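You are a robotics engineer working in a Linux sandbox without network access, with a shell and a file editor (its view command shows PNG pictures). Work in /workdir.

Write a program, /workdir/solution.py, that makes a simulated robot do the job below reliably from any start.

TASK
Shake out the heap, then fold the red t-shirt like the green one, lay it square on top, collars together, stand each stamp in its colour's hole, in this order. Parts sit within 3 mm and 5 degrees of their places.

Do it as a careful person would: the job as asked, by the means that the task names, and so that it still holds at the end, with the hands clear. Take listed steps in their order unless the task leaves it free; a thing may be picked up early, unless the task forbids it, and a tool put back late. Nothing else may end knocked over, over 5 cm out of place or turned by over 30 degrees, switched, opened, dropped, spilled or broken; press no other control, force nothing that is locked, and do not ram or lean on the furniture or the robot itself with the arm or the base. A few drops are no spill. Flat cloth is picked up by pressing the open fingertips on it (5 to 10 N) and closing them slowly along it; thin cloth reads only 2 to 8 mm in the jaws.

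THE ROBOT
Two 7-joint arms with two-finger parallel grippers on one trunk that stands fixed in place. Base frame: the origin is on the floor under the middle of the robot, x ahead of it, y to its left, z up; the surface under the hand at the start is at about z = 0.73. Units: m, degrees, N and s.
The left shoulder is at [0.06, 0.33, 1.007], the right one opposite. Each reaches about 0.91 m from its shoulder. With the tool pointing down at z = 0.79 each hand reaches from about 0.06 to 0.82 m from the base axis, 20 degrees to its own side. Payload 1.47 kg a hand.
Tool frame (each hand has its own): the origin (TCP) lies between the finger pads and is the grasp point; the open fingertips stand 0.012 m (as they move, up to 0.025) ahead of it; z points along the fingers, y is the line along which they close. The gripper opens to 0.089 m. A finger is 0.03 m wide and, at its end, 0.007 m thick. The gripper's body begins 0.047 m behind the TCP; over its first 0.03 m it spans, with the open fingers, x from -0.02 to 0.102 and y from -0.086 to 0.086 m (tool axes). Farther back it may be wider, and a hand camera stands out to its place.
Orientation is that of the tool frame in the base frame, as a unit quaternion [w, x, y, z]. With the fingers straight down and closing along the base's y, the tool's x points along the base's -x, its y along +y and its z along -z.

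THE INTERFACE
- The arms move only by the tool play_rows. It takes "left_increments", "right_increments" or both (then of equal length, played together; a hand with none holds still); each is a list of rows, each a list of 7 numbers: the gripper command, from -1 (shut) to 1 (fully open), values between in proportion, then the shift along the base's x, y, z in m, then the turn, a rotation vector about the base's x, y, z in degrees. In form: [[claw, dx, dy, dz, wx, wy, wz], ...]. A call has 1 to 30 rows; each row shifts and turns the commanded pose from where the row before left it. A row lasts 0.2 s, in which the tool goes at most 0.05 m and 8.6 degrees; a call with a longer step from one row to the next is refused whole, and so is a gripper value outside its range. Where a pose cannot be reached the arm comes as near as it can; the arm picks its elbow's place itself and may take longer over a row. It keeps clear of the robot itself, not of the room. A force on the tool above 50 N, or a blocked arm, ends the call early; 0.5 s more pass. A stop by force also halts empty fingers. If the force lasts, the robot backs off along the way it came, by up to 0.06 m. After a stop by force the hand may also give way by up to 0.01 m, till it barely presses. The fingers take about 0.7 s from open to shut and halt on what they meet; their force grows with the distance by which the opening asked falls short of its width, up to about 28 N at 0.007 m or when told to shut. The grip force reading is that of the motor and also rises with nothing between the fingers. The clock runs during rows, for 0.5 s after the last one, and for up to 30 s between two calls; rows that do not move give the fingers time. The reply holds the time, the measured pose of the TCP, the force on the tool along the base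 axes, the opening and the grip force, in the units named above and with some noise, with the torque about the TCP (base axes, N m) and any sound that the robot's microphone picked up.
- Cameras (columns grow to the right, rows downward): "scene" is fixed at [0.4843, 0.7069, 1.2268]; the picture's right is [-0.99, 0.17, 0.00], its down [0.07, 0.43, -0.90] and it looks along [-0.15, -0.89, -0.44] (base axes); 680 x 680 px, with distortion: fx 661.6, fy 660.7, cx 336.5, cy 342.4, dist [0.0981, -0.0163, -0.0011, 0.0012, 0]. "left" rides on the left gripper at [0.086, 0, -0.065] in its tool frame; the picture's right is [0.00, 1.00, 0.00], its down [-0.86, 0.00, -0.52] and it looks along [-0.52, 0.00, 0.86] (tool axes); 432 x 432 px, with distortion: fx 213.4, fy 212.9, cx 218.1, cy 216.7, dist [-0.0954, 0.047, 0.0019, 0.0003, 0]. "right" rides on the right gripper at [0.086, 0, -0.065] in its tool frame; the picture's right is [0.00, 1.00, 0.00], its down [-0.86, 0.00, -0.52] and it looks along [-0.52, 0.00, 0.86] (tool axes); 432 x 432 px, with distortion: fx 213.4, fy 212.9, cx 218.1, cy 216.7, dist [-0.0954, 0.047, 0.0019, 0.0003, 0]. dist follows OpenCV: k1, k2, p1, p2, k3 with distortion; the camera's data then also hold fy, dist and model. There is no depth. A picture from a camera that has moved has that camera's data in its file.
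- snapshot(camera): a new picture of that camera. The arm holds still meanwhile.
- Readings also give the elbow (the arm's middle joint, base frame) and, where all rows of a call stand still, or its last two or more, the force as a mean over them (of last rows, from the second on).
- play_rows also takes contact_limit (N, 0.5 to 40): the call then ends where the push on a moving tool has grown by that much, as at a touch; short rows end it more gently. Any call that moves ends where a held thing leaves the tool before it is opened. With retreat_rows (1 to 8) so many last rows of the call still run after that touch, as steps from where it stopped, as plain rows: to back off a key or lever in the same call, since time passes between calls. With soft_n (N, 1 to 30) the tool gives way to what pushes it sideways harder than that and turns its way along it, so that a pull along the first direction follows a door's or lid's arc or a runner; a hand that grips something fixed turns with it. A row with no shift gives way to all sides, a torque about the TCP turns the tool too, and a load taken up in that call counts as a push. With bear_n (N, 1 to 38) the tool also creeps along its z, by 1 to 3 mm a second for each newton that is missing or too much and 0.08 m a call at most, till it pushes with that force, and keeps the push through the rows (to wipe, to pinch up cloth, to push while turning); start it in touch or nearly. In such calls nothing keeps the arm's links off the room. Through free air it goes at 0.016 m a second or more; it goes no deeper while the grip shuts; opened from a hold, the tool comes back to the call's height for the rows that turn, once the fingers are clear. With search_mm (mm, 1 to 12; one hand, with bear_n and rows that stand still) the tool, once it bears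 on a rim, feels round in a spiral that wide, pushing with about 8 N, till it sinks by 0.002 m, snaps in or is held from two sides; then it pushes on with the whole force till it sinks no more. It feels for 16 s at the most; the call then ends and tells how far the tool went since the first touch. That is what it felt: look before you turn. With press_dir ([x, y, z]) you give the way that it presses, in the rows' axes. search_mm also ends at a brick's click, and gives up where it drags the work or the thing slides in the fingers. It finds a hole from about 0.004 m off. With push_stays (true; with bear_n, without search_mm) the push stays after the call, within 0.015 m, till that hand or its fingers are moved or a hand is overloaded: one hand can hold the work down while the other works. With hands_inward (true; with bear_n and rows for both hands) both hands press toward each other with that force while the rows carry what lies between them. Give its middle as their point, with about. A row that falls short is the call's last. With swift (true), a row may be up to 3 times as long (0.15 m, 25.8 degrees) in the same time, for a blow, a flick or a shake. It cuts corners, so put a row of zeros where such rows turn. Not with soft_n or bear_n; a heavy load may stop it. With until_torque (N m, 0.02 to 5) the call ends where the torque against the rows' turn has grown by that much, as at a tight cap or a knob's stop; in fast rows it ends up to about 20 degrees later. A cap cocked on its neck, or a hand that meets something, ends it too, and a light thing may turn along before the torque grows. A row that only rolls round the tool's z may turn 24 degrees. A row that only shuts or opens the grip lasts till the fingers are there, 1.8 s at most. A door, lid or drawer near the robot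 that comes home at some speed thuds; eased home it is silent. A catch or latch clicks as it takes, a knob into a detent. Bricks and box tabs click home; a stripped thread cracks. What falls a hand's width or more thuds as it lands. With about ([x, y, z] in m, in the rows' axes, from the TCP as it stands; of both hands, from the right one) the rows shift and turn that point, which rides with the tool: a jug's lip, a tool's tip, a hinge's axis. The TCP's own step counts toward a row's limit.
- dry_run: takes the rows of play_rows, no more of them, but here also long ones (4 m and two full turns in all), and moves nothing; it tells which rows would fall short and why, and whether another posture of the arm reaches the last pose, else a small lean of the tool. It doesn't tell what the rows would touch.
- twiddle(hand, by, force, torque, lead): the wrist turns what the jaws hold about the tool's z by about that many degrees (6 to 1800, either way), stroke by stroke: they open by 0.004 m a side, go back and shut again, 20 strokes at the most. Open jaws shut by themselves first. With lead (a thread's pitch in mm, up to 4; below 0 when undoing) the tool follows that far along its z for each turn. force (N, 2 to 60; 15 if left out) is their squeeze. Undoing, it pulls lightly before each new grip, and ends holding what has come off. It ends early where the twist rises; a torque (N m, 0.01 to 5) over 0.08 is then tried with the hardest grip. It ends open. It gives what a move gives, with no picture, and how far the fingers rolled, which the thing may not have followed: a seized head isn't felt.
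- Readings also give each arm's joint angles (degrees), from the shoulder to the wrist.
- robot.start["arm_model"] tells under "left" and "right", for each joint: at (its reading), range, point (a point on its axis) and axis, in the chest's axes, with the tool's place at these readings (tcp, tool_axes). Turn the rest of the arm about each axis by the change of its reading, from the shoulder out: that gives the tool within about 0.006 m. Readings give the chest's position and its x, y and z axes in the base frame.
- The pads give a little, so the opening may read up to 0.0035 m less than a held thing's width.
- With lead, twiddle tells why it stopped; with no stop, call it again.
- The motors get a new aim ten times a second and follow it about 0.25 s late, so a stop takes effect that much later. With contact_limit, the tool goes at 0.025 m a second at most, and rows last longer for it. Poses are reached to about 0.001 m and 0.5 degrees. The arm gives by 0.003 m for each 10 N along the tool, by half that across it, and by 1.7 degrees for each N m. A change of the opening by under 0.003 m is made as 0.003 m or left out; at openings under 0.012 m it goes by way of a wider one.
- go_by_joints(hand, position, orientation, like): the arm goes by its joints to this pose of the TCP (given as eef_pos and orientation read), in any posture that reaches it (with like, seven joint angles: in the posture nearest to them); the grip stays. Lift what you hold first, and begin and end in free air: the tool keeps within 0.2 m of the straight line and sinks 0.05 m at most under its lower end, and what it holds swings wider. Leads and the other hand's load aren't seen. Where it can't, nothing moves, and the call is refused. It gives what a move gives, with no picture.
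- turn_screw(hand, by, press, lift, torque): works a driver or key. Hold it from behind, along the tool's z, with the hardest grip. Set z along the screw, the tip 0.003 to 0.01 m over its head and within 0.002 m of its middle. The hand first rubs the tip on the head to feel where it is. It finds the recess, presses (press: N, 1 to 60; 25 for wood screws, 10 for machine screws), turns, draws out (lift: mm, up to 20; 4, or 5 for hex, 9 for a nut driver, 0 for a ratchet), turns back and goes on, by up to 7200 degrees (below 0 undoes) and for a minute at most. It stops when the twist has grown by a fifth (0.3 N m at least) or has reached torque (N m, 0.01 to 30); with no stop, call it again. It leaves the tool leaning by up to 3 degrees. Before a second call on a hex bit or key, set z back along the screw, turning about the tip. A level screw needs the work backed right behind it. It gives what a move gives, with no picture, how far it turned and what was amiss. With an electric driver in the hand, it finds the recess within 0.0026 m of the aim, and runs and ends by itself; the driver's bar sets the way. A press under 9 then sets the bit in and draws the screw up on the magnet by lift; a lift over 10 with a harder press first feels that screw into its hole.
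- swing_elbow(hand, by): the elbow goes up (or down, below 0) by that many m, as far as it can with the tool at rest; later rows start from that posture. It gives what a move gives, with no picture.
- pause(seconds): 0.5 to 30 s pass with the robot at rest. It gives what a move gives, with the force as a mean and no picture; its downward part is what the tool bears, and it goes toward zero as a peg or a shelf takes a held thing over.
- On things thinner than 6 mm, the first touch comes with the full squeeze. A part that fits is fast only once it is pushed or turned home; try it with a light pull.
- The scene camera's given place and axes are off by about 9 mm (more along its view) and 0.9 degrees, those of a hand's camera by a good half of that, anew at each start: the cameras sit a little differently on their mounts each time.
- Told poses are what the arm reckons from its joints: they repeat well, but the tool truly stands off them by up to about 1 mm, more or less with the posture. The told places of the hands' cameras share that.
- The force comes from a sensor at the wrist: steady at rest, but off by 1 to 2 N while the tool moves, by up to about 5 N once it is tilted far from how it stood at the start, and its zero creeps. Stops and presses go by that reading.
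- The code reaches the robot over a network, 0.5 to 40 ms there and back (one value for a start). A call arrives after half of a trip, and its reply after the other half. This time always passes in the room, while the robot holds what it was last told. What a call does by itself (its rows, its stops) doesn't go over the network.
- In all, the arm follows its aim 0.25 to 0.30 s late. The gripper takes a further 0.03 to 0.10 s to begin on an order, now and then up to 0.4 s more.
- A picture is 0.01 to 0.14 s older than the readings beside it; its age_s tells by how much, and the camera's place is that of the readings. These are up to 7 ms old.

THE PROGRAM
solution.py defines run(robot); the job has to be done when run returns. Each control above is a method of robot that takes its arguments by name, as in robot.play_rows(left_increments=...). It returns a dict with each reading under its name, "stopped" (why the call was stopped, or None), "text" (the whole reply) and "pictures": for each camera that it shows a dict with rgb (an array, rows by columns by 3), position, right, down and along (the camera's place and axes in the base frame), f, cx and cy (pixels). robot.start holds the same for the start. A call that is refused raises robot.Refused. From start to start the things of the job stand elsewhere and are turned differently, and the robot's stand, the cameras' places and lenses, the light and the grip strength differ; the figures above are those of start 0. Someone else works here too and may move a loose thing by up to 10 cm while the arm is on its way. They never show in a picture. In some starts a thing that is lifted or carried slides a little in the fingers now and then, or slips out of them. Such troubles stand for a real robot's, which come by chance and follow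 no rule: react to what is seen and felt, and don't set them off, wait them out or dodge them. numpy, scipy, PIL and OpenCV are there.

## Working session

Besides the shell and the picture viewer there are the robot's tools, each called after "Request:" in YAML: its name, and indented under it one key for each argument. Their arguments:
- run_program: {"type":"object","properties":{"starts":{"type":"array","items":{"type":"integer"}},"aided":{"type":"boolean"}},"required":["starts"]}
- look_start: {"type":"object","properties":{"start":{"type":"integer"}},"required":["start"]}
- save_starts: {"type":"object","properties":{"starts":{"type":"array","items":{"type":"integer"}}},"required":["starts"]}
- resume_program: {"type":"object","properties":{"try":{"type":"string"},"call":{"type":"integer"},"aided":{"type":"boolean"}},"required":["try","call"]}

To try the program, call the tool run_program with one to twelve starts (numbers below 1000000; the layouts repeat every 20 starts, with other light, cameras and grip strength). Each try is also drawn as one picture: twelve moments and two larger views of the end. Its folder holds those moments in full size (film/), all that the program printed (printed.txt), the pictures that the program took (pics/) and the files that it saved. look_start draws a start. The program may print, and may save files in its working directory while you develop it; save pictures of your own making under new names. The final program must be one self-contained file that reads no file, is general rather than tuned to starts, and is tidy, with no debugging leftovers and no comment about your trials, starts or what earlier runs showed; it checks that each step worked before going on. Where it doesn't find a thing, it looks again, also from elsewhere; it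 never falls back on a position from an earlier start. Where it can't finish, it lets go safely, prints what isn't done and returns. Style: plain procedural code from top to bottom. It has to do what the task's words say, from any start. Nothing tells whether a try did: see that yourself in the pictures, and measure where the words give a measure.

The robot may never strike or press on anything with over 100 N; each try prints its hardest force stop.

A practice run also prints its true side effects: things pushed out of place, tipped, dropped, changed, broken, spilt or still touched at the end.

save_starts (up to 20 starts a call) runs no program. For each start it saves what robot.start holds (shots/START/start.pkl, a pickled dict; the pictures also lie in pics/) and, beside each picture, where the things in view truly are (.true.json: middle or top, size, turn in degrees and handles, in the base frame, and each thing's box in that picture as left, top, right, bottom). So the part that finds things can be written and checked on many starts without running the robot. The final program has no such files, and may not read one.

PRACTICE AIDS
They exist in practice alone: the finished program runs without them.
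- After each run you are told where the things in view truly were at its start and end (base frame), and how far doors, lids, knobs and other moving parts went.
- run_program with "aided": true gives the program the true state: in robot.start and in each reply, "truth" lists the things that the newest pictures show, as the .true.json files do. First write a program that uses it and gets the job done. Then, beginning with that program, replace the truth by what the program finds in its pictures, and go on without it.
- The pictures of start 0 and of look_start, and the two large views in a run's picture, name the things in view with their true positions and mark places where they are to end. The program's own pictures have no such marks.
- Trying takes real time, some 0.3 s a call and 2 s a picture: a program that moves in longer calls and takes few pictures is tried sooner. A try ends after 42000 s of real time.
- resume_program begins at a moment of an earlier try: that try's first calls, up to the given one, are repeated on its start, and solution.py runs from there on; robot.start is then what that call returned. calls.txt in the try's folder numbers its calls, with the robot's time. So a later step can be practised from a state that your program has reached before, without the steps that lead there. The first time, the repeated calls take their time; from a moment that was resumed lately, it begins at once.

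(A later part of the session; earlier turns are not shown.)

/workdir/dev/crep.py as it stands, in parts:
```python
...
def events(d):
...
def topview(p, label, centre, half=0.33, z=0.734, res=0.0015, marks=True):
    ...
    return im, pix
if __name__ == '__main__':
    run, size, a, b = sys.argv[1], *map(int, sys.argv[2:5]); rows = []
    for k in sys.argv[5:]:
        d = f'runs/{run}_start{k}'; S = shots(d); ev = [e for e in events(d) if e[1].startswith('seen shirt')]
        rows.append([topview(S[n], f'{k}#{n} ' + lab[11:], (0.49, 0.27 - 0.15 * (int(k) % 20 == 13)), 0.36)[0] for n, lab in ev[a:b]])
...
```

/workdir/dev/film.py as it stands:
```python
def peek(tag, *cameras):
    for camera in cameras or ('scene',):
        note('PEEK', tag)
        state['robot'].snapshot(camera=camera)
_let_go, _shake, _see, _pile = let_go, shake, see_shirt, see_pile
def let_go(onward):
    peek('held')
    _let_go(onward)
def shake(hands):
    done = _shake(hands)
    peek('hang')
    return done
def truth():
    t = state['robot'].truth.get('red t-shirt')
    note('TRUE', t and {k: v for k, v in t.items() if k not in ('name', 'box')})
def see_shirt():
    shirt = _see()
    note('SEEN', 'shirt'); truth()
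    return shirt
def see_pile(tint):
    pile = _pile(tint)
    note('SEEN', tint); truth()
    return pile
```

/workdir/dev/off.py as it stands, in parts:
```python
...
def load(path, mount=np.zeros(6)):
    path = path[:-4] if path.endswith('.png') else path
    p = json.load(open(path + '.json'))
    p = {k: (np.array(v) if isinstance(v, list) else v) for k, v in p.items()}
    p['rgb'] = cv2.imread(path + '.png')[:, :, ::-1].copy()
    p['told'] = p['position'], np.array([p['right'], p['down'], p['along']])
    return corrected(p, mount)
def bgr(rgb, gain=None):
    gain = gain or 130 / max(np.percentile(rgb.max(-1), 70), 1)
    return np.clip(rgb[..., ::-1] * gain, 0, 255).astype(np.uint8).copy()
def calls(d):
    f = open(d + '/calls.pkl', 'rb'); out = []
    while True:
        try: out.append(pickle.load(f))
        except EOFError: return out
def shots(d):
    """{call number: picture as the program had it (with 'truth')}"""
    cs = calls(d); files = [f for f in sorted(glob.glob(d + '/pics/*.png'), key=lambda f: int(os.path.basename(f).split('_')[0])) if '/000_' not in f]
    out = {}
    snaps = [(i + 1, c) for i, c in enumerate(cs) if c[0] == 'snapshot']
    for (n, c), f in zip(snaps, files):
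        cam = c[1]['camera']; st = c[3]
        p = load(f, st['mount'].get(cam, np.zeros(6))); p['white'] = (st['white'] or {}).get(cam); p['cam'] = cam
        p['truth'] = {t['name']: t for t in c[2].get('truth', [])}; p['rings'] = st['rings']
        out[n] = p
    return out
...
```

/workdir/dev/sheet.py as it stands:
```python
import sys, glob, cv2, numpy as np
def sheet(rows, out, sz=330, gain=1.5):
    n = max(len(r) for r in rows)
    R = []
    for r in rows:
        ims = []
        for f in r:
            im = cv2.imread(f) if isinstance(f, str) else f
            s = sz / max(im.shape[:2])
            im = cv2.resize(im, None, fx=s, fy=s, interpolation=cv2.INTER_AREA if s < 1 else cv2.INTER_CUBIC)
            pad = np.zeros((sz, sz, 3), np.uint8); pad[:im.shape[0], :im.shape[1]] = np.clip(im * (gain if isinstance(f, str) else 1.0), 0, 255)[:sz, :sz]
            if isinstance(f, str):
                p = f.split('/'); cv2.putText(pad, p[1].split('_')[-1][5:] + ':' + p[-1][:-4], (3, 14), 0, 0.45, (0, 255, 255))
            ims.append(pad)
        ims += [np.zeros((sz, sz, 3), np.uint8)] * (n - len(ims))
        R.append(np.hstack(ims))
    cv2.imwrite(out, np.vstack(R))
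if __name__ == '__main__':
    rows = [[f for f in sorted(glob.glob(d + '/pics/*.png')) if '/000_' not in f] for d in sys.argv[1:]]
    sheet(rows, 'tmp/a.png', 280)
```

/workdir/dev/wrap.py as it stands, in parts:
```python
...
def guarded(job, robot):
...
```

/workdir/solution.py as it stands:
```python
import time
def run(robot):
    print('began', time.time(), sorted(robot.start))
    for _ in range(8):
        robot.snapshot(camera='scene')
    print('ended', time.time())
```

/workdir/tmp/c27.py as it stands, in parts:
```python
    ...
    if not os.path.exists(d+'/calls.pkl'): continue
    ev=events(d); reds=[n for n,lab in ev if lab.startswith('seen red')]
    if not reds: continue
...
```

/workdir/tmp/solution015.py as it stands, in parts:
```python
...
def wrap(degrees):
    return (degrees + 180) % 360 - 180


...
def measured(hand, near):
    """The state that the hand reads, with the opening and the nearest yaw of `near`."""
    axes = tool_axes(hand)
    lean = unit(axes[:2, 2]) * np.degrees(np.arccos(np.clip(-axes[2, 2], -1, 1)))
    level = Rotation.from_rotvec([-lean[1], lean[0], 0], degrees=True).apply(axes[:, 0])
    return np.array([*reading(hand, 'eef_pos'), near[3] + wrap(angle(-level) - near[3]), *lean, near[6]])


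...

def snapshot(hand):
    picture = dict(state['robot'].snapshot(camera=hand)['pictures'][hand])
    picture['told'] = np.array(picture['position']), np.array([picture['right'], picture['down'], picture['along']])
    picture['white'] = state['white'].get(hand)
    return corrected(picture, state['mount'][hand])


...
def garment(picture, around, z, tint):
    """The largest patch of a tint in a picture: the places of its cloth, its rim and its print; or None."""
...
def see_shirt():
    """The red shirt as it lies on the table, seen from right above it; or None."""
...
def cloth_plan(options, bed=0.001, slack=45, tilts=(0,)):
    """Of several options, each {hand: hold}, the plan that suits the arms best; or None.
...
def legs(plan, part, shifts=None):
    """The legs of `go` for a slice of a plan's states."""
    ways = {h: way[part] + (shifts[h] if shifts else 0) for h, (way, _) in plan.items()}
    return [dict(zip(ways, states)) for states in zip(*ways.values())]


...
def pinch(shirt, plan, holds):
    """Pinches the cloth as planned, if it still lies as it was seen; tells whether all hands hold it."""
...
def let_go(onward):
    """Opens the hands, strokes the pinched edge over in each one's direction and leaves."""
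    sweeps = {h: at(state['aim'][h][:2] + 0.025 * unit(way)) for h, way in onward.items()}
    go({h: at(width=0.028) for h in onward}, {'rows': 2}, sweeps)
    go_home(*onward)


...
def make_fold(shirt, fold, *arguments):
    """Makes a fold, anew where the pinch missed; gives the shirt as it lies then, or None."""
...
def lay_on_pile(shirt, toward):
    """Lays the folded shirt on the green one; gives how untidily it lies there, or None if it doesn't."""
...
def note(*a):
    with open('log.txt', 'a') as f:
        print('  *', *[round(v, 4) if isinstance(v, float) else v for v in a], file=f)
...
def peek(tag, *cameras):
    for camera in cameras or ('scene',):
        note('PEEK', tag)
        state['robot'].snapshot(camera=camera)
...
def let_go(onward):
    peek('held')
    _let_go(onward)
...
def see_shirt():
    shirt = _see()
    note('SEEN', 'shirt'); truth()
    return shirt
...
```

View /workdir/tmp/a.png

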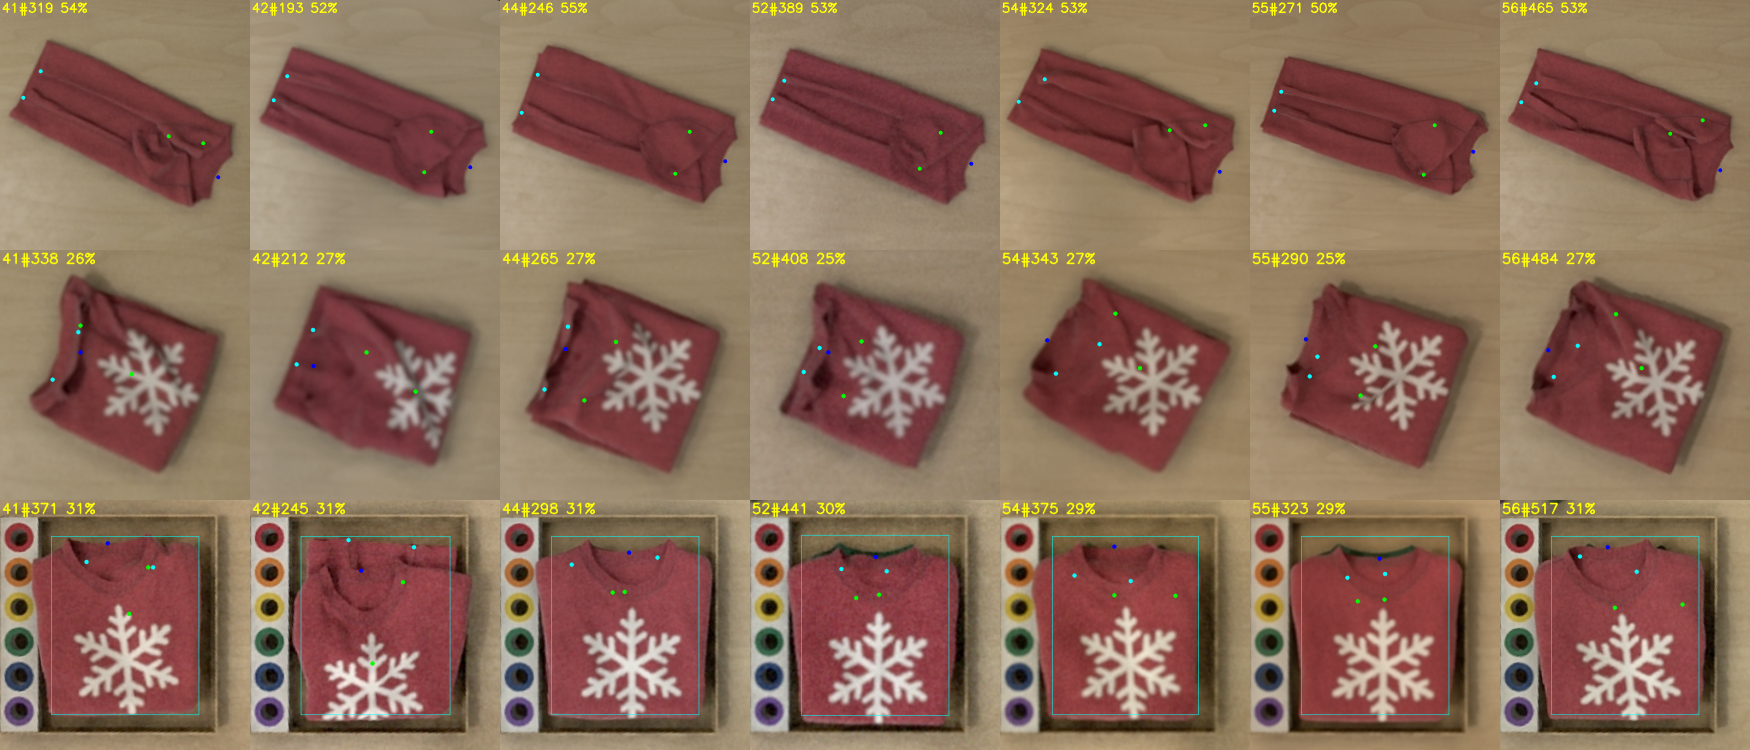

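```bash
cd /workdir && cat > dev/resume.py <<'E'
"""resume.py TRY CALL experiment.py : builds solution.py for a resume at that call (arms at home)."""
import sys, pickle, glob, subprocess, numpy as np
sys.path.insert(0,'/workdir/dev')
from off import calls
t,n,exp=sys.argv[1],int(sys.argv[2]),sys.argv[3]
st=calls('runs/'+t)[n-1][3]
lit=lambda d:'{'+', '.join('%r: np.array(%r)'%(k,np.asarray(v).tolist()) for k,v in d.items())+'}'
src=''.join(open(f).read() for f in sorted(glob.glob('src/*.py'))+['dev/wrap.py','dev/film.py',exp])
src+=f'''
def resumed(robot):
    start = robot.start
    state.update(robot=robot, reply=start, model=start['arm_model'], chest=np.array(start['chest position']), grips=[], began=time.time(),
                 mount={lit(st['mount'])}, white={lit(st['white'])}, wall={float(st['wall'])}, rings={lit(st['rings'])})
    state['aim'] = {{h: measured(h, at(yaw=180, width=WIDE)) for h in HANDS}}
    job(robot)
def run(robot):
    guarded(resumed, robot)
'''
open('solution.py','w').write(src); compile(src,'s','exec')
E
sed -n '/^#21[0-9] /,/^#280 /p' runs/015_start67/log.txt | grep -v '^   >' | cut -c1-260 | head -120; python3 - <<'E'
import pickle
a=pickle.load(open('/workdir/shots/7/start.pkl','rb'))['arm_model']['left']; print(a.keys(), a['at'])
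E
```

```text
#210 play_rows n=4 t=326.7 dt=1.7 real=9 | l [0.7605 0.3091 0.7575] w=0.0364 F=[0.0, 0.1, 2.0] J=[4, 59, -2, 63, -1, 55, 36] | r [0.6214 0.0056 0.7596] w=0.0364 F=[-0.8, -0.7, 6.2] J=[30, 50, 1, 77, -1, 52, -25]
#211 play_rows n=5 t=328.4 dt=1.7 real=28 | l [0.76   0.309  0.7673] w=0.0036 F=[0.0, 0.0, -0.4] J=[4, 58, -2, 63, -1, 56, 36] | r [0.6199 0.0051 0.767 ] w=0.0032 F=[0.2, 0.1, 0.2] J=[30, 50, 1, 77, -1, 53, -25]
#212 play_rows n=5 t=330.1 dt=1.7 real=26 | l [0.6756 0.3541 0.7702] w=0.0036 F=[0.1, -0.1, 0.0] J=[-3, 42, 0, 91, 0, 48, 31] | r [0.5012 0.066  0.7702] w=0.0032 F=[0.1, 0.3, 1.6] J=[40, 38, 3, 97, -2, 45, -13]
  * PEEK held
#213 SNAP scene
#214 play_rows n=4 t=331.9 dt=1.8 real=21 | l [0.6539 0.3656 0.7704] w=0.0275 F=[0.3, 0.2, 0.1] J=[-4, 38, 0, 97, 0, 44, 30] | r [0.4781 0.0772 0.77  ] w=0.0281 F=[0.3, -0.2, 0.4] J=[42, 36, 3, 100, -3, 44, -10]
#215 play_rows n=4 t=334.0 dt=2.1 real=12 | l [0.6544 0.3654 0.8698] w=0.0275 F=[0.1, 0.1, -0.2] J=[-4, 29, 0, 94, 0, 57, 30] | r [0.4784 0.0779 0.8692] w=0.0281 F=[0.1, -0.1, 0.3] J=[41, 27, 4, 96, -2, 56, -10]
#216 go_by_joints n=0 t=336.2 dt=2.2 real=1 | r [ 0.5204 -0.269   1.1196] w=0.0281 F=[0.2, -0.1, 0.3] J=[12, -2, -4, 94, 0, 88, 8]
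#217 go_by_joints n=0 t=338.0 dt=1.8 real=1 | l [0.4399 0.4    1.0997] w=0.0275 F=[0.2, 0.0, -0.1] J=[-9, -18, -1, 113, 0, 84, -10]
  * STEP fold True
  * look left [0.5333 0.1946] 0.045 [  0.4696   0.2128   1.225  163.9999  14.4189  -4.1346   0.0888] [ 16. -16.   0.  96.  -0.  86.   0.]
#218 play_rows n=1 t=339.2 dt=1.2 real=1 | l [0.44   0.3999 1.0999] w=0.0887 F=[0.3, 0.0, -0.2] J=[-9, -18, -1, 113, 0, 84, -10]
#219 go_by_joints n=0 t=341.2 dt=2.0 real=1 | l [0.4701 0.2138 1.2241] w=0.0887 F=[-0.1, 0.4, -0.4] J=[16, -17, 0, 96, 0, 86, 0]
#220 play_rows n=2 t=342.9 dt=1.7 real=1 | l [0.4699 0.2128 1.2252] w=0.0887 F=[-0.2, 0.4, -0.3] J=[16, -17, 0, 96, 0, 86, 0]
#221 SNAP left
#222 go_by_joints n=0 t=344.9 dt=2.0 real=1 | l [0.4407 0.3991 1.1008] w=0.0887 F=[0.0, 0.0, -0.2] J=[-10, -17, 0, 113, 0, 85, -10]
  * SEEN shirt
  * TRUE None
  * FOLDED 2 (array([   0.5448,    0.1995, -118.9797]), array([0.1745, 0.4423])) [-0.0014  0.004   0.004   0.004   0.0013  0.0013 -0.0059] 0
  * HALF [   0.4339    0.0082 -118.9797] [ 0.0654 -0.0272 -0.0654 -0.0272] 0.4423 0.1437
  * option 0.0234 0.0734 {'left': (array([  0.3936,   0.0616,   0.7572, -28.9797,  12.2471,  -6.783 ,   0.036 ]), array([ 118.,  -37.,  -76.,  142.,  -56.,   48., -129.])), 'right': (array([   0.5013,    0.0033,    0.7572, -224.9797,   -9.903 ,    9.896 ,    0
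  * option -0.0575 -1.0079 {'left': (array([  0.5022,   0.0008,   0.7563, -12.9797,  -6.8211,   1.5722,   0.036 ]), array([ -13.,   44.,   65.,   94.,  -37.,   74., -133.])), 'right': (array([   0.3936,    0.0616,    0.7572, -208.9797,   12.2471,   -6.783 ,   
#223 play_rows n=1 t=348.9 dt=4.0 real=2 | l [0.4399 0.3995 1.1005] w=0.036 F=[-0.1, 0.0, -0.1] J=[-10, -17, 0, 113, 0, 85, -10] | r [ 0.52   -0.2696  1.1196] w=0.036 F=[0.1, 0.1, 0.2] J=[12, -2, -4, 94, 0, 88, 8]
#224 go_by_joints n=0 t=352.1 dt=3.2 real=2 | l [0.3933 0.0608 0.8854] w=0.036 F=[0.1, 0.5, -0.4] J=[117, -35, -75, 142, -55, 47, -130]
#225 go_by_joints n=0 t=353.9 dt=1.8 real=1 | r [0.501  0.0029 0.8863] w=0.036 F=[0.2, -0.1, 0.5] J=[57, 25, -30, 100, 29, 64, 60]
#226 play_rows n=3 t=355.0 dt=1.1 real=1 | l [0.3935 0.0621 0.8462] w=0.036 F=[-0.1, 0.4, -0.2] J=[123, -31, -85, 144, -58, 39, -127] | r [0.5007 0.0031 0.8464] w=0.036 F=[0.0, -0.1, 0.4] J=[56, 29, -28, 102, 31, 60, 58]
#227 SNAP left
  * differ left 0.0533
#228 SNAP right
  * differ right 0.1124
#229 play_rows n=4 t=356.7 dt=1.7 real=9 | l [0.3943 0.0615 0.7605] w=0.0364 F=[-0.6, 1.9, 8.1] J=[148, -33, -115, 142, -77, 29, -113] | r [0.5018 0.0037 0.7593] w=0.036 F=[-0.4, 0.1, 4.4] J=[53, 38, -23, 104, 37, 50, 52]
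#230 play_rows n=5 t=358.2 dt=1.5 real=21 | l [0.3931 0.0615 0.7688] w=0.0016 F=[0.0, 0.4, 0.4] J=[146, -31, -113, 142, -74, 28, -115] | r [0.5005 0.0028 0.7692] w=0.0032 F=[0.2, -0.3, 0.5] J=[54, 36, -24, 104, 36, 51, 54]
#231 play_rows n=15 t=361.9 dt=3.7 real=52 | l [0.4842 0.2257 0.7838] w=0.0016 F=[0.1, 0.2, 0.1] J=[109, -50, -101, 140, -79, 42, -144] | r [0.5885 0.1643 0.7846] w=0.0032 F=[-0.1, -0.5, 0.3] J=[51, 59, -20, 63, 39, 56, 66]
  * PEEK held
#232 SNAP scene
#233 play_rows n=4 t=363.6 dt=1.7 real=26 | l [0.4962 0.2483 0.7834] w=0.0275 F=[-0.2, 0.3, -0.2] J=[107, -51, -102, 139, -78, 43, -149] | r [0.6007 0.1863 0.784 ] w=0.0284 F=[0.0, -0.2, 0.2] J=[48, 67, -20, 49, 37, 60, 70]
#234 play_rows n=3 t=364.8 dt=1.2 real=13 | l [0.4961 0.2478 0.8697] w=0.0275 F=[0.0, 0.4, -0.4] J=[97, -50, -84, 138, -64, 52, -156] | r [0.601  0.186  0.8706] w=0.0284 F=[0.0, -0.1, 0.6] J=[48, 61, -20, 44, 35, 69, 74]
#235 go_by_joints n=0 t=366.8 dt=2.0 real=5 | r [ 0.5198 -0.271   1.1198] w=0.0284 F=[0.7, -0.2, -0.3] J=[9, -2, -2, 94, 0, 88, 7]
#236 go_by_joints n=0 t=370.3 dt=3.5 real=2 | l [0.4401 0.3996 1.0999] w=0.0275 F=[0.0, 0.1, -0.1] J=[-10, -18, -1, 113, 0, 84, -10]
  * STEP half True
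  * look left [0.4975 0.123 ] 0.045 [  0.4376   0.1514   1.225  154.6571  13.5564  -6.4205   0.0888] [ -7. -20.  23.  97.  10.  87.  -8.]
#237 play_rows n=1 t=371.6 dt=1.3 real=1 | l [0.44   0.3997 1.1   ] w=0.0887 F=[0.0, 0.1, -0.2] J=[-9, -18, -1, 113, 0, 84, -10]
#238 go_by_joints n=0 t=372.7 dt=1.1 real=1 | l [0.4368 0.1494 1.2253] w=0.0887 F=[-0.1, 0.4, -0.4] J=[-6, -20, 23, 97, 10, 87, -8]
#239 play_rows n=2 t=373.7 dt=1.0 real=1 | l [0.4377 0.1515 1.2248] w=0.0887 F=[-0.3, 0.4, -0.4] J=[-6, -20, 22, 97, 10, 87, -8]
#240 SNAP left
#241 go_by_joints n=0 t=374.9 dt=1.2 real=1 | l [0.4393 0.4005 1.0988] w=0.0887 F=[0.2, 0.1, -0.4] J=[-10, -17, -1, 113, 0, 85, -10]
  * SEEN shirt
  * TRUE None
  * look right [ 0.3655 -0.1282] 0.04 [  0.3102  -0.1647   1.089  213.3961  12.5233   8.2564   0.0888] [-15. -57.  27. 138.  30.  83. -31.]
#242 play_rows n=1 t=376.4 dt=1.5 real=1 | r [ 0.5201 -0.2702  1.1199] w=0.0887 F=[0.0, -0.2, 0.1] J=[9, -2, -1, 94, 0, 88, 7]
#243 go_by_joints n=0 t=378.2 dt=1.8 real=1 | r [ 0.3102 -0.1653  1.0885] w=0.0887 F=[0.1, -0.5, 0.2] J=[-16, -58, 28, 138, 31, 83, -31]
#244 play_rows n=2 t=379.1 dt=0.9 real=1 | r [ 0.3103 -0.165   1.0889] w=0.0887 F=[0.1, -0.2, 0.1] J=[-16, -58, 28, 138, 31, 83, -31]
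#245 SNAP right
#246 go_by_joints n=0 t=381.1 dt=2.0 real=1 | r [ 0.5205 -0.2701  1.1199] w=0.0887 F=[-0.1, -0.1, 0.3] J=[6, -2, 1, 94, 0, 88, 7]
  * look right [ 0.3657 -0.2684] 0.0382 [  0.3007  -0.2814   1.069  191.3362  14.7074   2.9485   0.0888] [-17. -64.  15. 148.  19.  82. -21.]
#247 go_by_joints n=0 t=383.3 dt=2.2 real=1 | r [ 0.3004 -0.2819  1.0685] w=0.0887 F=[0.1, -0.1, 0.1] J=[-17, -64, 15, 148, 19, 82, -20]
#248 play_rows n=2 t=384.2 dt=0.9 real=1 | r [ 0.3007 -0.2817  1.069 ] w=0.0887 F=[0.1, -0.2, 0.2] J=[-17, -64, 15, 148, 19, 82, -20]
#249 SNAP right
#250 go_by_joints n=0 t=387.0 dt=2.8 real=2 | r [ 0.5199 -0.2703  1.1198] w=0.0887 F=[0.0, -0.1, 0.2] J=[6, -2, 1, 94, 0, 88, 7]
  * SEEN green
  * TRUE None
  * FOLDED 3 (array([  0.5075,   0.1298, 247.5572]), array([0.1816, 0.2095])) 1338
  * PILE [ 0.3647 -0.2684  0.    ] [0.18  0.218]
  * option 0.0113 0.0761 {'left': (array([  0.4066,   0.0738,   0.7602, 321.5572,  10.9652,  -8.7043,   0.036 ]), array([-42., -36.,  76., 142.,  54.,  46., 139.])), 'right': (array([  0.5423,   0.019 ,   0.7593, 157.5572,  -6.4698,   2.6723,   0.036 ]), array
#251 play_rows n=1 t=390.5 dt=3.5 real=2 | l [0.4401 0.4003 1.0997] w=0.036 F=[0.0, 0.0, -0.3] J=[-10, -18, 0, 113, 0, 84, -10] | r [ 0.5199 -0.2706  1.1198] w=0.036 F=[0.1, -0.1, 0.1] J=[6, -2, 1, 94, 0, 88, 7]
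#252 go_by_joints n=0 t=394.2 dt=3.7 real=2 | l [0.4061 0.074  0.8857] w=0.036 F=[0.0, 0.4, -0.3] J=[-41, -35, 76, 142, 53, 45, 140]
#253 go_by_joints n=0 t=396.3 dt=2.1 real=1 | r [0.5423 0.0192 0.8844] w=0.036 F=[-0.1, 0.0, 0.3] J=[1, 40, 45, 86, -22, 68, 70]
#254 play_rows n=3 t=397.4 dt=1.1 real=1 | l [0.4061 0.0736 0.8468] w=0.036 F=[0.0, 0.6, -0.2] J=[-48, -32, 86, 143, 57, 37, 138] | r [0.5425 0.0191 0.845 ] w=0.036 F=[-0.2, -0.2, 0.2] J=[2, 42, 43, 89, -24, 64, 71]
#255 SNAP left
  * differ left 0.0592
#256 SNAP right
  * differ right 0.0828
#257 play_rows n=4 t=398.9 dt=1.5 real=12 | l [0.4083 0.0741 0.7637] w=0.0364 F=[0.6, 1.5, 7.8] J=[-72, -33, 116, 142, 74, 26, 124] | r [0.5421 0.0204 0.7622] w=0.036 F=[-0.2, -0.1, 5.2] J=[4, 50, 39, 91, -28, 55, 73]
#258 play_rows n=5 t=400.5 dt=1.6 real=35 | l [0.4072 0.0735 0.7724] w=0.0065 F=[0.7, 0.4, -0.1] J=[-70, -31, 113, 142, 72, 27, 126] | r [0.5414 0.0191 0.7712] w=0.0023 F=[-0.3, 0.2, 0.1] J=[4, 49, 39, 91, -28, 56, 73]
#259 play_rows n=30 t=407.0 dt=6.5 real=101 | l [ 0.3331 -0.1957  0.8559] w=0.0056 F=[0.4, 0.0, -0.5] J=[17, 34, 49, 107, -23, 41, 148] | r [ 0.3341 -0.3424  0.8551] w=0.002 F=[0.0, 0.3, 0.2] J=[-23, -30, 18, 163, 21, 48, 68]
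#260 play_rows n=2 t=408.1 dt=1.1 real=22 | l [ 0.276  -0.1964  0.8011] w=0.0056 F=[0.5, -0.1, -0.1] J=[22, 36, 45, 115, -28, 31, 157] | r [ 0.2793 -0.343   0.8001] w=0.002 F=[0.2, 0.3, -0.1] J=[-22, -28, 18, 172, 22, 43, 65]
  * PEEK held
#261 SNAP scene
#262 play_rows n=4 t=409.9 dt=1.8 real=29 | l [ 0.2516 -0.1958  0.8013] w=0.0275 F=[0.6, 0.4, -0.4] J=[24, 34, 45, 117, -28, 30, 160] | r [ 0.255  -0.3428  0.8005] w=0.0281 F=[-0.2, -0.2, 0.2] J=[-21, -36, 17, 177, 23, 46, 65]
#263 play_rows n=3 t=411.0 dt=1.1 real=10 | l [ 0.2507 -0.1958  0.8699] w=0.0275 F=[0.2, 0.3, -0.1] J=[17, 27, 54, 116, -21, 38, 156] | r [ 0.2541 -0.3425  0.8698] w=0.0281 F=[0.1, 0.0, 0.0] J=[-23, -50, 14, 171, 18, 66, 67]
#264 go_by_joints n=0 t=413.4 dt=2.4 real=2 | r [ 0.5205 -0.2695  1.1196] w=0.0281 F=[0.0, -0.1, 0.1] J=[5, -2, 2, 94, 0, 88, 8]
#265 go_by_joints n=0 t=417.3 dt=3.9 real=3 | l [0.4399 0.4006 1.0998] w=0.0275 F=[0.1, 0.0, -0.2] J=[-9, -18, -1, 113, 0, 84, -10]
  * STEP pile True
  * look right [ 0.3657 -0.1284] 0.04 [  0.3104  -0.1648   1.089  213.3575  12.5288   8.2479   0.0888] [-15. -57.  27. 138.  30.  83. -31.]
#266 play_rows n=1 t=418.7 dt=1.4 real=1 | r [ 0.5201 -0.2698  1.1197] w=0.0887 F=[-0.1, -0.1, 0.1] J=[5, -2, 2, 94, 0, 88, 8]
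#267 go_by_joints n=0 t=420.6 dt=1.9 real=1 | r [ 0.3102 -0.1651  1.0884] w=0.0887 F=[0.1, 0.0, 0.2] J=[-16, -58, 28, 138, 31, 83, -31]
#268 play_rows n=2 t=421.5 dt=0.9 real=1 | r [ 0.3104 -0.165   1.0892] w=0.0887 F=[0.0, -0.1, 0.3] J=[-16, -58, 28, 138, 31, 83, -31]
#269 SNAP right
#270 go_by_joints n=0 t=423.4 dt=1.9 real=1 | r [ 0.5207 -0.2709  1.12  ] w=0.0887 F=[-0.2, -0.1, 0.4] J=[5, -2, 2, 94, 0, 88, 7]
  * look right [ 0.3655 -0.2681] 0.0382 [  0.3005  -0.2812   1.069  191.3979  14.7042   2.9643   0.0888] [-17. -64.  15. 148.  19.  82. -21.]
#271 go_by_joints n=0 t=425.5 dt=2.1 real=2 | r [ 0.3    -0.2813  1.0687] w=0.0887 F=[0.1, 0.0, 0.1] J=[-17, -64, 15, 148, 19, 82, -21]
#272 play_rows n=2 t=426.5 dt=1.0 real=1 | r [ 0.3002 -0.2812  1.0692] w=0.0887 F=[0.0, -0.1, 0.1] J=[-17, -64, 15, 148, 19, 82, -21]
#273 SNAP right
#274 go_by_joints n=0 t=429.2 dt=2.7 real=2 | r [ 0.5191 -0.2703  1.1198] w=0.0887 F=[0.1, 0.0, 0.2] J=[5, -2, 2, 94, 0, 88, 7]
  * SEEN red
  * TRUE None
  * LAID [ 2.82  2.19 21.86  1.26  0.72  0.39  0.66] [0.048  0.0021 0.03   0.008 ] [0.2244 0.259 ] [-0.0089 -0.0042]
  * ROUND 1
  * look right [ 0.3647 -0.2684] 0.0383 [  0.2997  -0.2815   1.225  191.3724  14.7055   2.9578   0.0888] [-20. -50.  12. 115.  15. 100. -19.]
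#275 go_by_joints n=0 t=431.0 dt=1.8 real=1 | r [ 0.299  -0.2818  1.2243] w=0.0887 F=[0.1, -0.2, -0.1] J=[-20, -50, 12, 115, 15, 100, -19]
#276 play_rows n=2 t=432.0 dt=1.0 real=1 | r [ 0.299  -0.2816  1.2253] w=0.0887 F=[0.1, -0.1, 0.2] J=[-20, -50, 11, 115, 15, 100, -19]
#277 SNAP right
#278 go_by_joints n=0 t=433.7 dt=1.7 real=1 | r [ 0.5202 -0.2703  1.1196] w=0.0887 F=[0.0, 0.2, -0.2] J=[5, -2, 3, 94, 0, 88, 7]
  * SEEN shirt
  * TRUE None
  * SHIRT 0  area 0.0526 print 1584 [  0.5022  -0.2582 166.    ] misfit 1.0 hems [] collar False sleeves 0.097 0.1635
  * option -0.0163 -0.9861 {'left': (array([  0.3687,  -0.2704,   0.783 , -90.    ,   0.    ,  -0.    ,   0.036 ]), array([ 63.,  47.,   0.,  62.,   0.,  71., 153.]))}
  * option 0.0215 0.0675 {'right': (array([  0.3687,  -0.2704,   0.783 , -90.    ,   0.    ,  -0.    ,   0.036 ]), array([-19., -27.,  30., 154.,  17.,  51., -93.]))}
#279 play_rows n=1 t=436.5 dt=2.8 real=2 | r [ 0.5193 -0.2707  1.12  ] w=0.0356 F=[0.1, 0.0, 0.3] J=[5, -2, 3, 94, 0, 88, 7]
#280 go_by_joints n=0 t=440.0 dt=3.5 real=2 | r [ 0.3691 -0.2704  0.8844] w=0.0356 F=[-0.1, -0.1, 0.2] J=[-20, -28, 31, 154, 18, 51, -93]
dict_keys(['at', 'range', 'point', 'axis', 'slides', 'tcp', 'tool_axes']) [26.9, 2.42, 8.25, 108.41, -0.43, 69.32, -144.85]
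```

```bash
cd /workdir && cat > dev/x1.py <<'E'
def watched(shirt, options, goal, stops, **planning):
    plan, holds = cloth_plan(options, **planning)
    note('PLAN', {h: w[:, :6].round(3) for h, (w, j) in plan.items()})
    done = pinch(shirt, plan, holds)
    state['shirt place'] = goal
    first = 5
    for stop in stops:
        go(*legs(plan, slice(first, 5 + stop))); first = 5 + stop
        peek('s%d' % stop, 'scene', 'left', 'right')
    go(*legs(plan, slice(first, None)))
    let_go({h: route[-1][:2] - route[-2][:2] for h, (_, _, route) in holds.items()})
    return True
def job(robot):
    global handle
    toward = 242
    state['shirt place'] = np.array([0.53, 0.2])
    shirt = see_shirt()
    shirt = make_fold(shirt, fold_in_half, toward)
    handle = lambda shirt, options, goal, **planning: watched(shirt, options, goal, (2, 4, 8, 11, 12), **planning)
    lay_on_pile(shirt, toward)
E
python3 dev/resume.py 015_start67 222 dev/x1.py
```

```text
(no output)
```

Request:
resume_program:
  try: "015_start67"
  call: 222
  aided: true

```text
start 67: the program ran to its end; ended at 443 s after 75 calls; force stops 0; side effects: none; picture: runs/018_start67/film.png
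truly, at the start (base frame, m): red t-shirt middle [0.431, 0.165, 0.758], its own corners (two of the hem, then the upper outer ends) [[0.484, 0.204, 0.732], [0.398, 0.235, 0.732], [0.358, 0.228, 0.731], [0.523, 0.15, 0.731]], the middle of its top edge [0.353, 0.1, 0.732], 21% lying open; red peg stamp middle [0.677, -0.247, 0.758], turned -53.0 degrees; orange peg stamp middle [0.597, -0.192, 0.758], turned -81.0 degrees; yellow peg stamp middle [0.675, -0.404, 0.758], turned -92.0 degrees; green peg stamp middle [0.639, -0.14, 0.758], turned -73.0 degrees; blue peg stamp middle [0.599, -0.241, 0.758], turned -107.0 degrees; purple peg stamp middle [0.552, -0.253, 0.758], turned -68.0 degrees; folded green t-shirt middle [0.367, -0.268, 0.744], turned -91.0 degrees; gift tray middle [0.367, -0.245, 0.742], turned -90.0 degrees
truly, at the end (base frame, m): red t-shirt middle [0.362, -0.274, 0.765], its own corners (two of the hem, then the upper outer ends) [[0.464, -0.233, 0.766], [0.466, -0.358, 0.754], [0.457, -0.343, 0.762], [0.402, -0.287, 0.763]], the middle of its top edge [0.46, -0.236, 0.77], 31% lying open; red peg stamp middle [0.677, -0.247, 0.758], turned -53.0 degrees; orange peg stamp middle [0.597, -0.192, 0.758], turned -81.0 degrees; yellow peg stamp middle [0.675, -0.404, 0.758], turned -92.0 degrees; green peg stamp middle [0.639, -0.14, 0.758], turned -73.0 degrees; blue peg stamp middle [0.599, -0.241, 0.758], turned -107.0 degrees; purple peg stamp middle [0.552, -0.253, 0.758], turned -68.0 degrees; folded green t-shirt middle [0.367, -0.268, 0.744], turned -91.0 degrees; gift tray middle [0.367, -0.245, 0.742], turned -90.0 degrees
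```

```bash
cd /workdir; ls runs/018_start67 runs/018_start67/pics | head -30; grep -n "PLAN" -A40 runs/018_start67/log.txt | cut -c1-200 | head -60; cat > tmp/x_show.py <<'E'
"""x_show.py TRY size : the peeks (one row a camera) and the top views of an experiment"""
import sys; sys.path.insert(0,'/workdir/dev')
from crep import *
def shots2(d):
    cs=calls(d); files=[f for f in sorted(glob.glob(d+'/pics/*.png'),key=lambda f:int(os.path.basename(f).split('_')[0]))]
    snaps=[(i+1,c) for i,c in enumerate(cs) if c[0]=='snapshot']; files=files[len(files)-len(snaps):]; out={}
    for (n,c),f in zip(snaps,files):
        cam=c[1]['camera']; st=c[3]; p=load(f,st['mount'].get(cam,np.zeros(6))); p['white']=(st['white'] or {}).get(cam); p['cam']=cam
        p['truth']={t['name']:t for t in c[2].get('truth',[])}; p['rings']=st['rings']; out[n]=p
    return out
def lab(im,t):
    cv2.putText(im,t,(3,24),0,0.8,(0,255,255),2); return im
def tops(d,S=None):
    S=S or shots2(d); out=[]
    for n,l in events(d):
        if l.startswith('seen shirt'):
            g=garment(S[n],(0.45,0.15),0.74,'red'); big=np.ptp(g['rim'],axis=0).max()>0.33
            im=topview(S[n],l[11:],g['cloth'].mean(0),0.25 if big else 0.16,0.742,0.001 if big else 0.0007)[0]
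        elif l.startswith('seen red'):
            c=np.mean(list(S[n]['rings'].values()),0)-(0,0.14); im,pix=topview(S[n],'pile',c,0.16,0.766,0.0007)
            cv2.polylines(im,[pix(np.array([0.3665,c[1]])+np.array([0.229,0.189])/2*np.array([(1,1),(1,-1),(-1,-1),(-1,1)]))],True,(255,255,0),1)
        else: continue
        out.append(np.uint8(255*(im/255.)**0.75))
    return out
if __name__=='__main__':
    d='runs/'+sys.argv[1]; S=shots2(d); rows={}
    for n,l in events(d):
        if l.startswith('peek'):
            im=bgr(S[n]['rgb']); cam=S[n]['cam']
            if cam=='scene': im=im[120:540,130:550].copy()
            rows.setdefault(cam,[]).append(lab(np.uint8(255*(im/255.)**0.75),l[5:]))
    sheet(list(rows.values())+[tops(d,S)],'tmp/a.png',int(sys.argv[2]))
E
python3 tmp/x_show.py 018_start67 280
```

```text
runs/018_start67:
calls.pkl
calls.txt
film
film.png
log.txt
pics
printed.txt
solution.py

runs/018_start67/pics:
263_left.json
263_left.png
270_left.json
270_left.png
271_right.json
271_right.png
275_scene.json
275_scene.png
283_left.json
283_left.png
289_right.json
289_right.png
293_right.json
293_right.png
299_left.json
299_left.png
300_right.json
300_right.png
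305_scene.json
54:  * PLAN {'left': array([[  0.403,   0.077,   0.886, 320.644,  10.825,  -8.878],
55-       [  0.403,   0.077,   0.846, 320.644,  10.825,  -8.878],
56-       [  0.403,   0.077,   0.784, 320.644,  10.825,  -8.878],
57-       [  0.403,   0.077,   0.76 , 320.644,  10.825,  -8.878],
58-       [  0.403,   0.077,   0.772, 320.644,  10.825,  -8.878],
59-       [  0.403,   0.077,   0.856, 320.644,  10.825,  -8.878],
60-       [  0.422,   0.095,   0.966, 300.651,   7.137, -12.044],
61-       [  0.449,   0.107,   1.036, 277.326,   1.785, -13.886],
62-       [  0.479,   0.106,   1.056, 254.   ,  -3.859, -13.458],
63-       [  0.501,  -0.149,   1.057, 254.   ,   2.272, -20.047],
64-       [  0.5  ,  -0.178,   1.052, 254.   ,   4.705, -23.238],
65-       [  0.5  ,  -0.193,   1.042, 254.   ,   5.211, -24.122],
66-       [  0.501,  -0.193,   1.022, 254.   ,   3.915, -22.599],
67-       [  0.501,  -0.194,   0.997, 254.   ,   2.62 , -21.075],
68-       [  0.501,  -0.194,   0.997, 254.   ,   2.62 , -21.075],
69-       [  0.444,  -0.197,   0.951, 254.   ,  -3.859, -13.458],
70-       [  0.334,  -0.197,   0.856, 254.   ,  -3.859, -13.458],
71-       [  0.277,  -0.197,   0.801, 254.   ,  -3.859, -13.458]]), 'right': array([[  0.536,   0.021,   0.885, 156.644,  -6.426,   2.775],
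72-       [  0.536,   0.021,   0.845, 156.644,  -6.426,   2.775],
73-       [  0.536,   0.021,   0.783, 156.644,  -6.426,   2.775],
74-       [  0.536,   0.021,   0.759, 156.644,  -6.426,   2.775],
75-       [  0.536,   0.021,   0.771, 156.644,  -6.426,   2.775],
76-       [  0.536,   0.021,   0.855, 156.644,  -6.426,   2.775],
77-       [  0.527,  -0.003,   0.965, 136.651,  -5.09 ,   4.805],
78-       [  0.507,  -0.026,   1.035, 113.326,  -2.772,   6.428],
79-       [  0.48 ,  -0.038,   1.055,  90.   ,   0.   ,   7.   ],
80-       [  0.505,  -0.296,   1.055,  90.   ,   0.   ,   7.   ],
81-       [  0.505,  -0.326,   1.05 ,  90.   ,   0.   ,   7.   ],
82-       [  0.505,  -0.341,   1.04 ,  90.   ,   0.   ,   7.   ],
83-       [  0.505,  -0.341,   1.02 ,  90.   ,   0.   ,   7.   ],
84-       [  0.505,  -0.341,   0.995,  90.   ,   0.   ,   7.   ],
85-       [  0.505,  -0.341,   0.995,  90.   ,   0.   ,   7.   ],
86-       [  0.445,  -0.341,   0.95 ,  90.   ,   0.   ,   7.   ],
87-       [  0.335,  -0.341,   0.855,  90.   ,   0.   ,   7.   ],
88-       [  0.28 ,  -0.342,   0.801,  90.   ,  -4.99 ,   7.316]])}
89-#33 play_rows n=1 t=399.3 dt=2.8 real=1 | l [0.4402 0.4    1.1002] w=0.0356 F=[0.2, 0.3, -0.3] J=[-10, -17, 0, 113, 0, 85, -10] | r [ 0.5204 -0.27    1.1204] w=0.0364 F=[0.0, -0.2, 0.3] J=[4, -2, 3
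90-#34 go_by_joints n=0 t=402.9 dt=3.6 real=2 | l [0.4035 0.0781 0.8862] w=0.0356 F=[-0.2, 0.6, -0.4] J=[-40, -36, 75, 143, 54, 45, 138]
91-#35 go_by_joints n=0 t=405.7 dt=2.8 real=2 | r [0.5359 0.021  0.8857] w=0.0364 F=[0.2, -0.2, 0.2] J=[0, 39, 46, 88, -23, 68, 73]
92-#36 play_rows n=3 t=406.8 dt=1.1 real=1 | l [0.4029 0.077  0.8462] w=0.0356 F=[0.1, 0.6, -0.4] J=[-46, -31, 85, 144, 58, 37, 135] | r [0.5362 0.0206 0.8459] w=0.0364 F=[0.0, 0.0, 0.3] J=[1, 42, 44,
93-#37 SNAP left
94-  * differ left 0.0355
```

View /workdir/tmp/a.png

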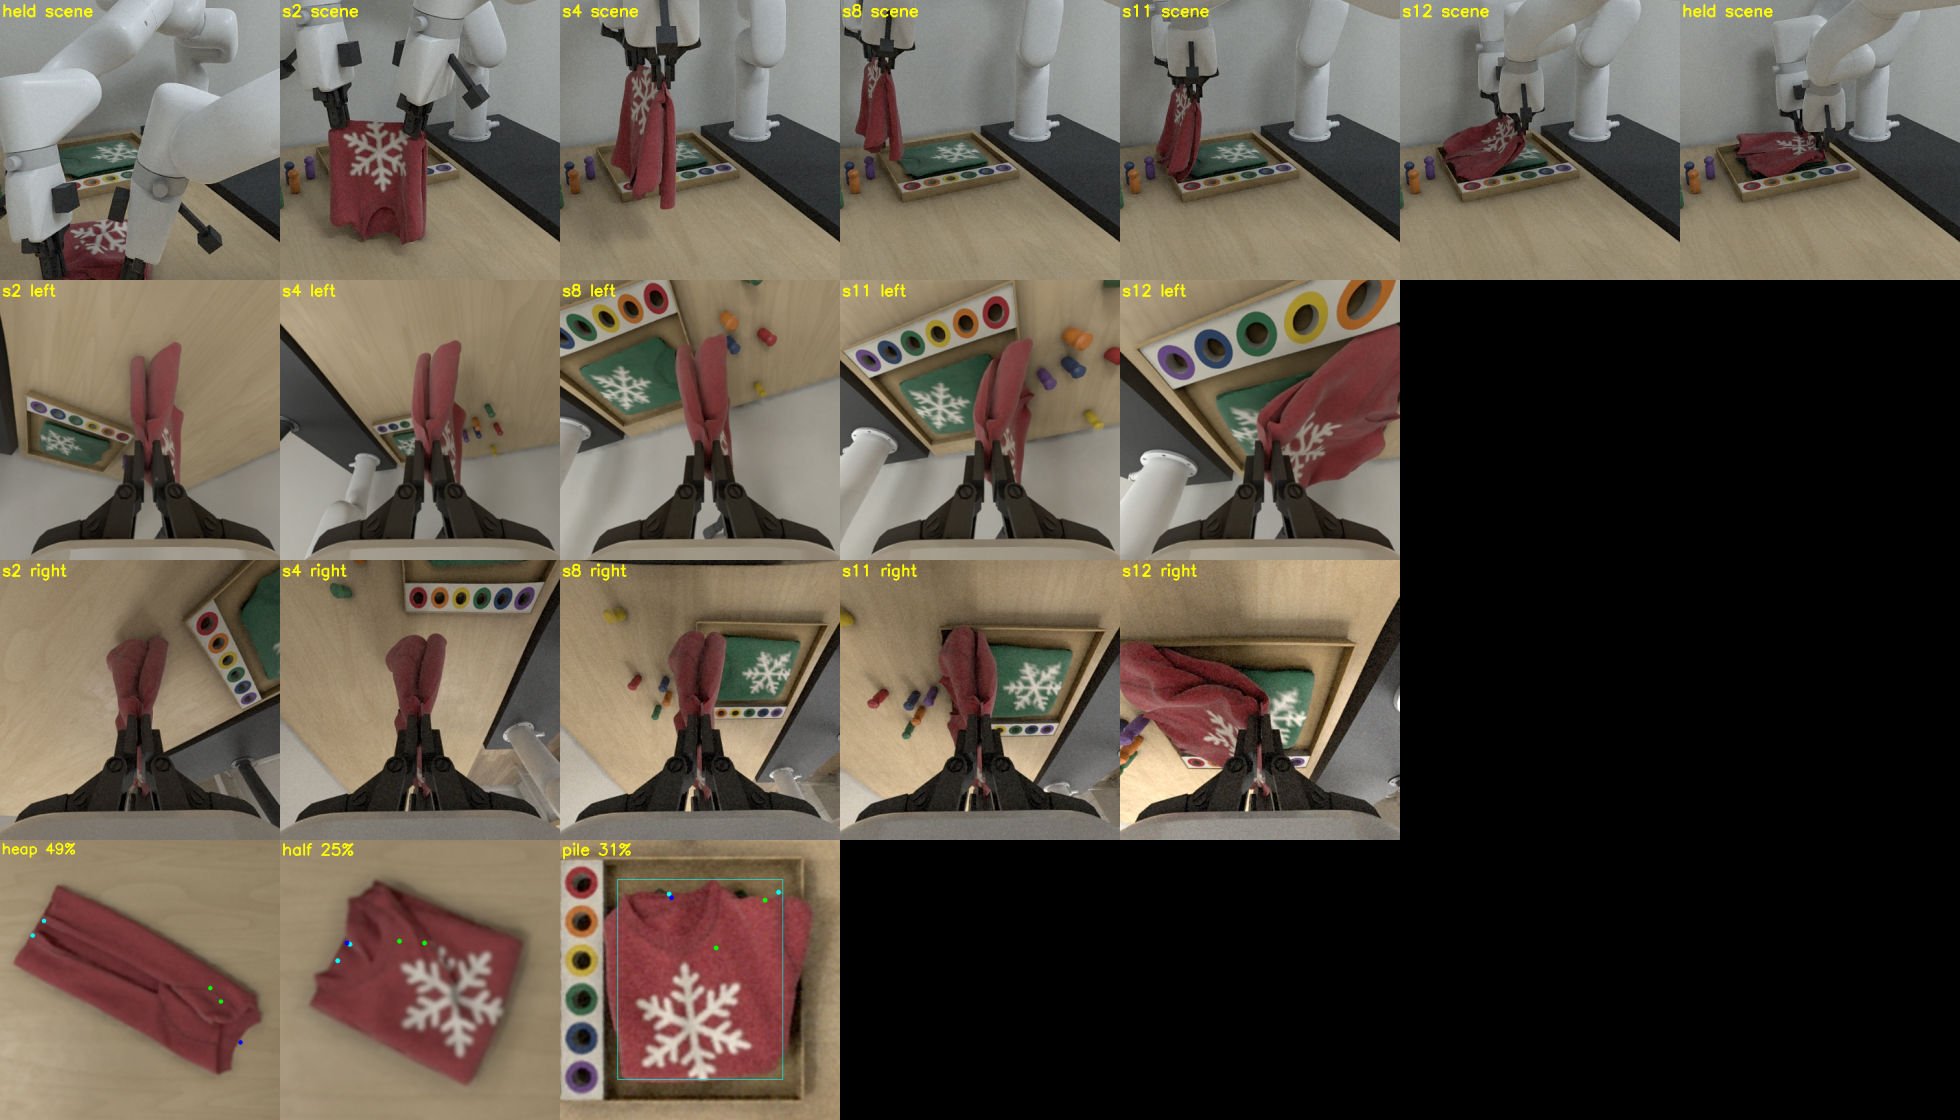

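```bash
cd /workdir && cat > tmp/x_zoom.py <<'E'
"""x_zoom.py TRY cam x0 x1 y0 y1 size"""
import sys; sys.path.insert(0,'/workdir/tmp')
from x_show import *
d='runs/'+sys.argv[1]; S=shots2(d); rows=[]
for spec in sys.argv[3:]:
    cam,*b=spec.split(','); x0,x1,y0,y1=map(int,b)
    rows.append([lab(cv2.resize(np.uint8(255*(bgr(S[n]['rgb'])[y0:y1,x0:x1]/255.)**0.6),(500,500),interpolation=cv2.INTER_CUBIC),l[5:]) for n,l in events(d) if l.startswith('peek') and S[n]['cam']==cam][-6:])
sheet(rows,'tmp/a.png',int(sys.argv[2]))
E
python3 tmp/x_zoom.py 018_start67 330 right,110,310,70,270 scene,120,380,190,450
```

```text
(no output)
```

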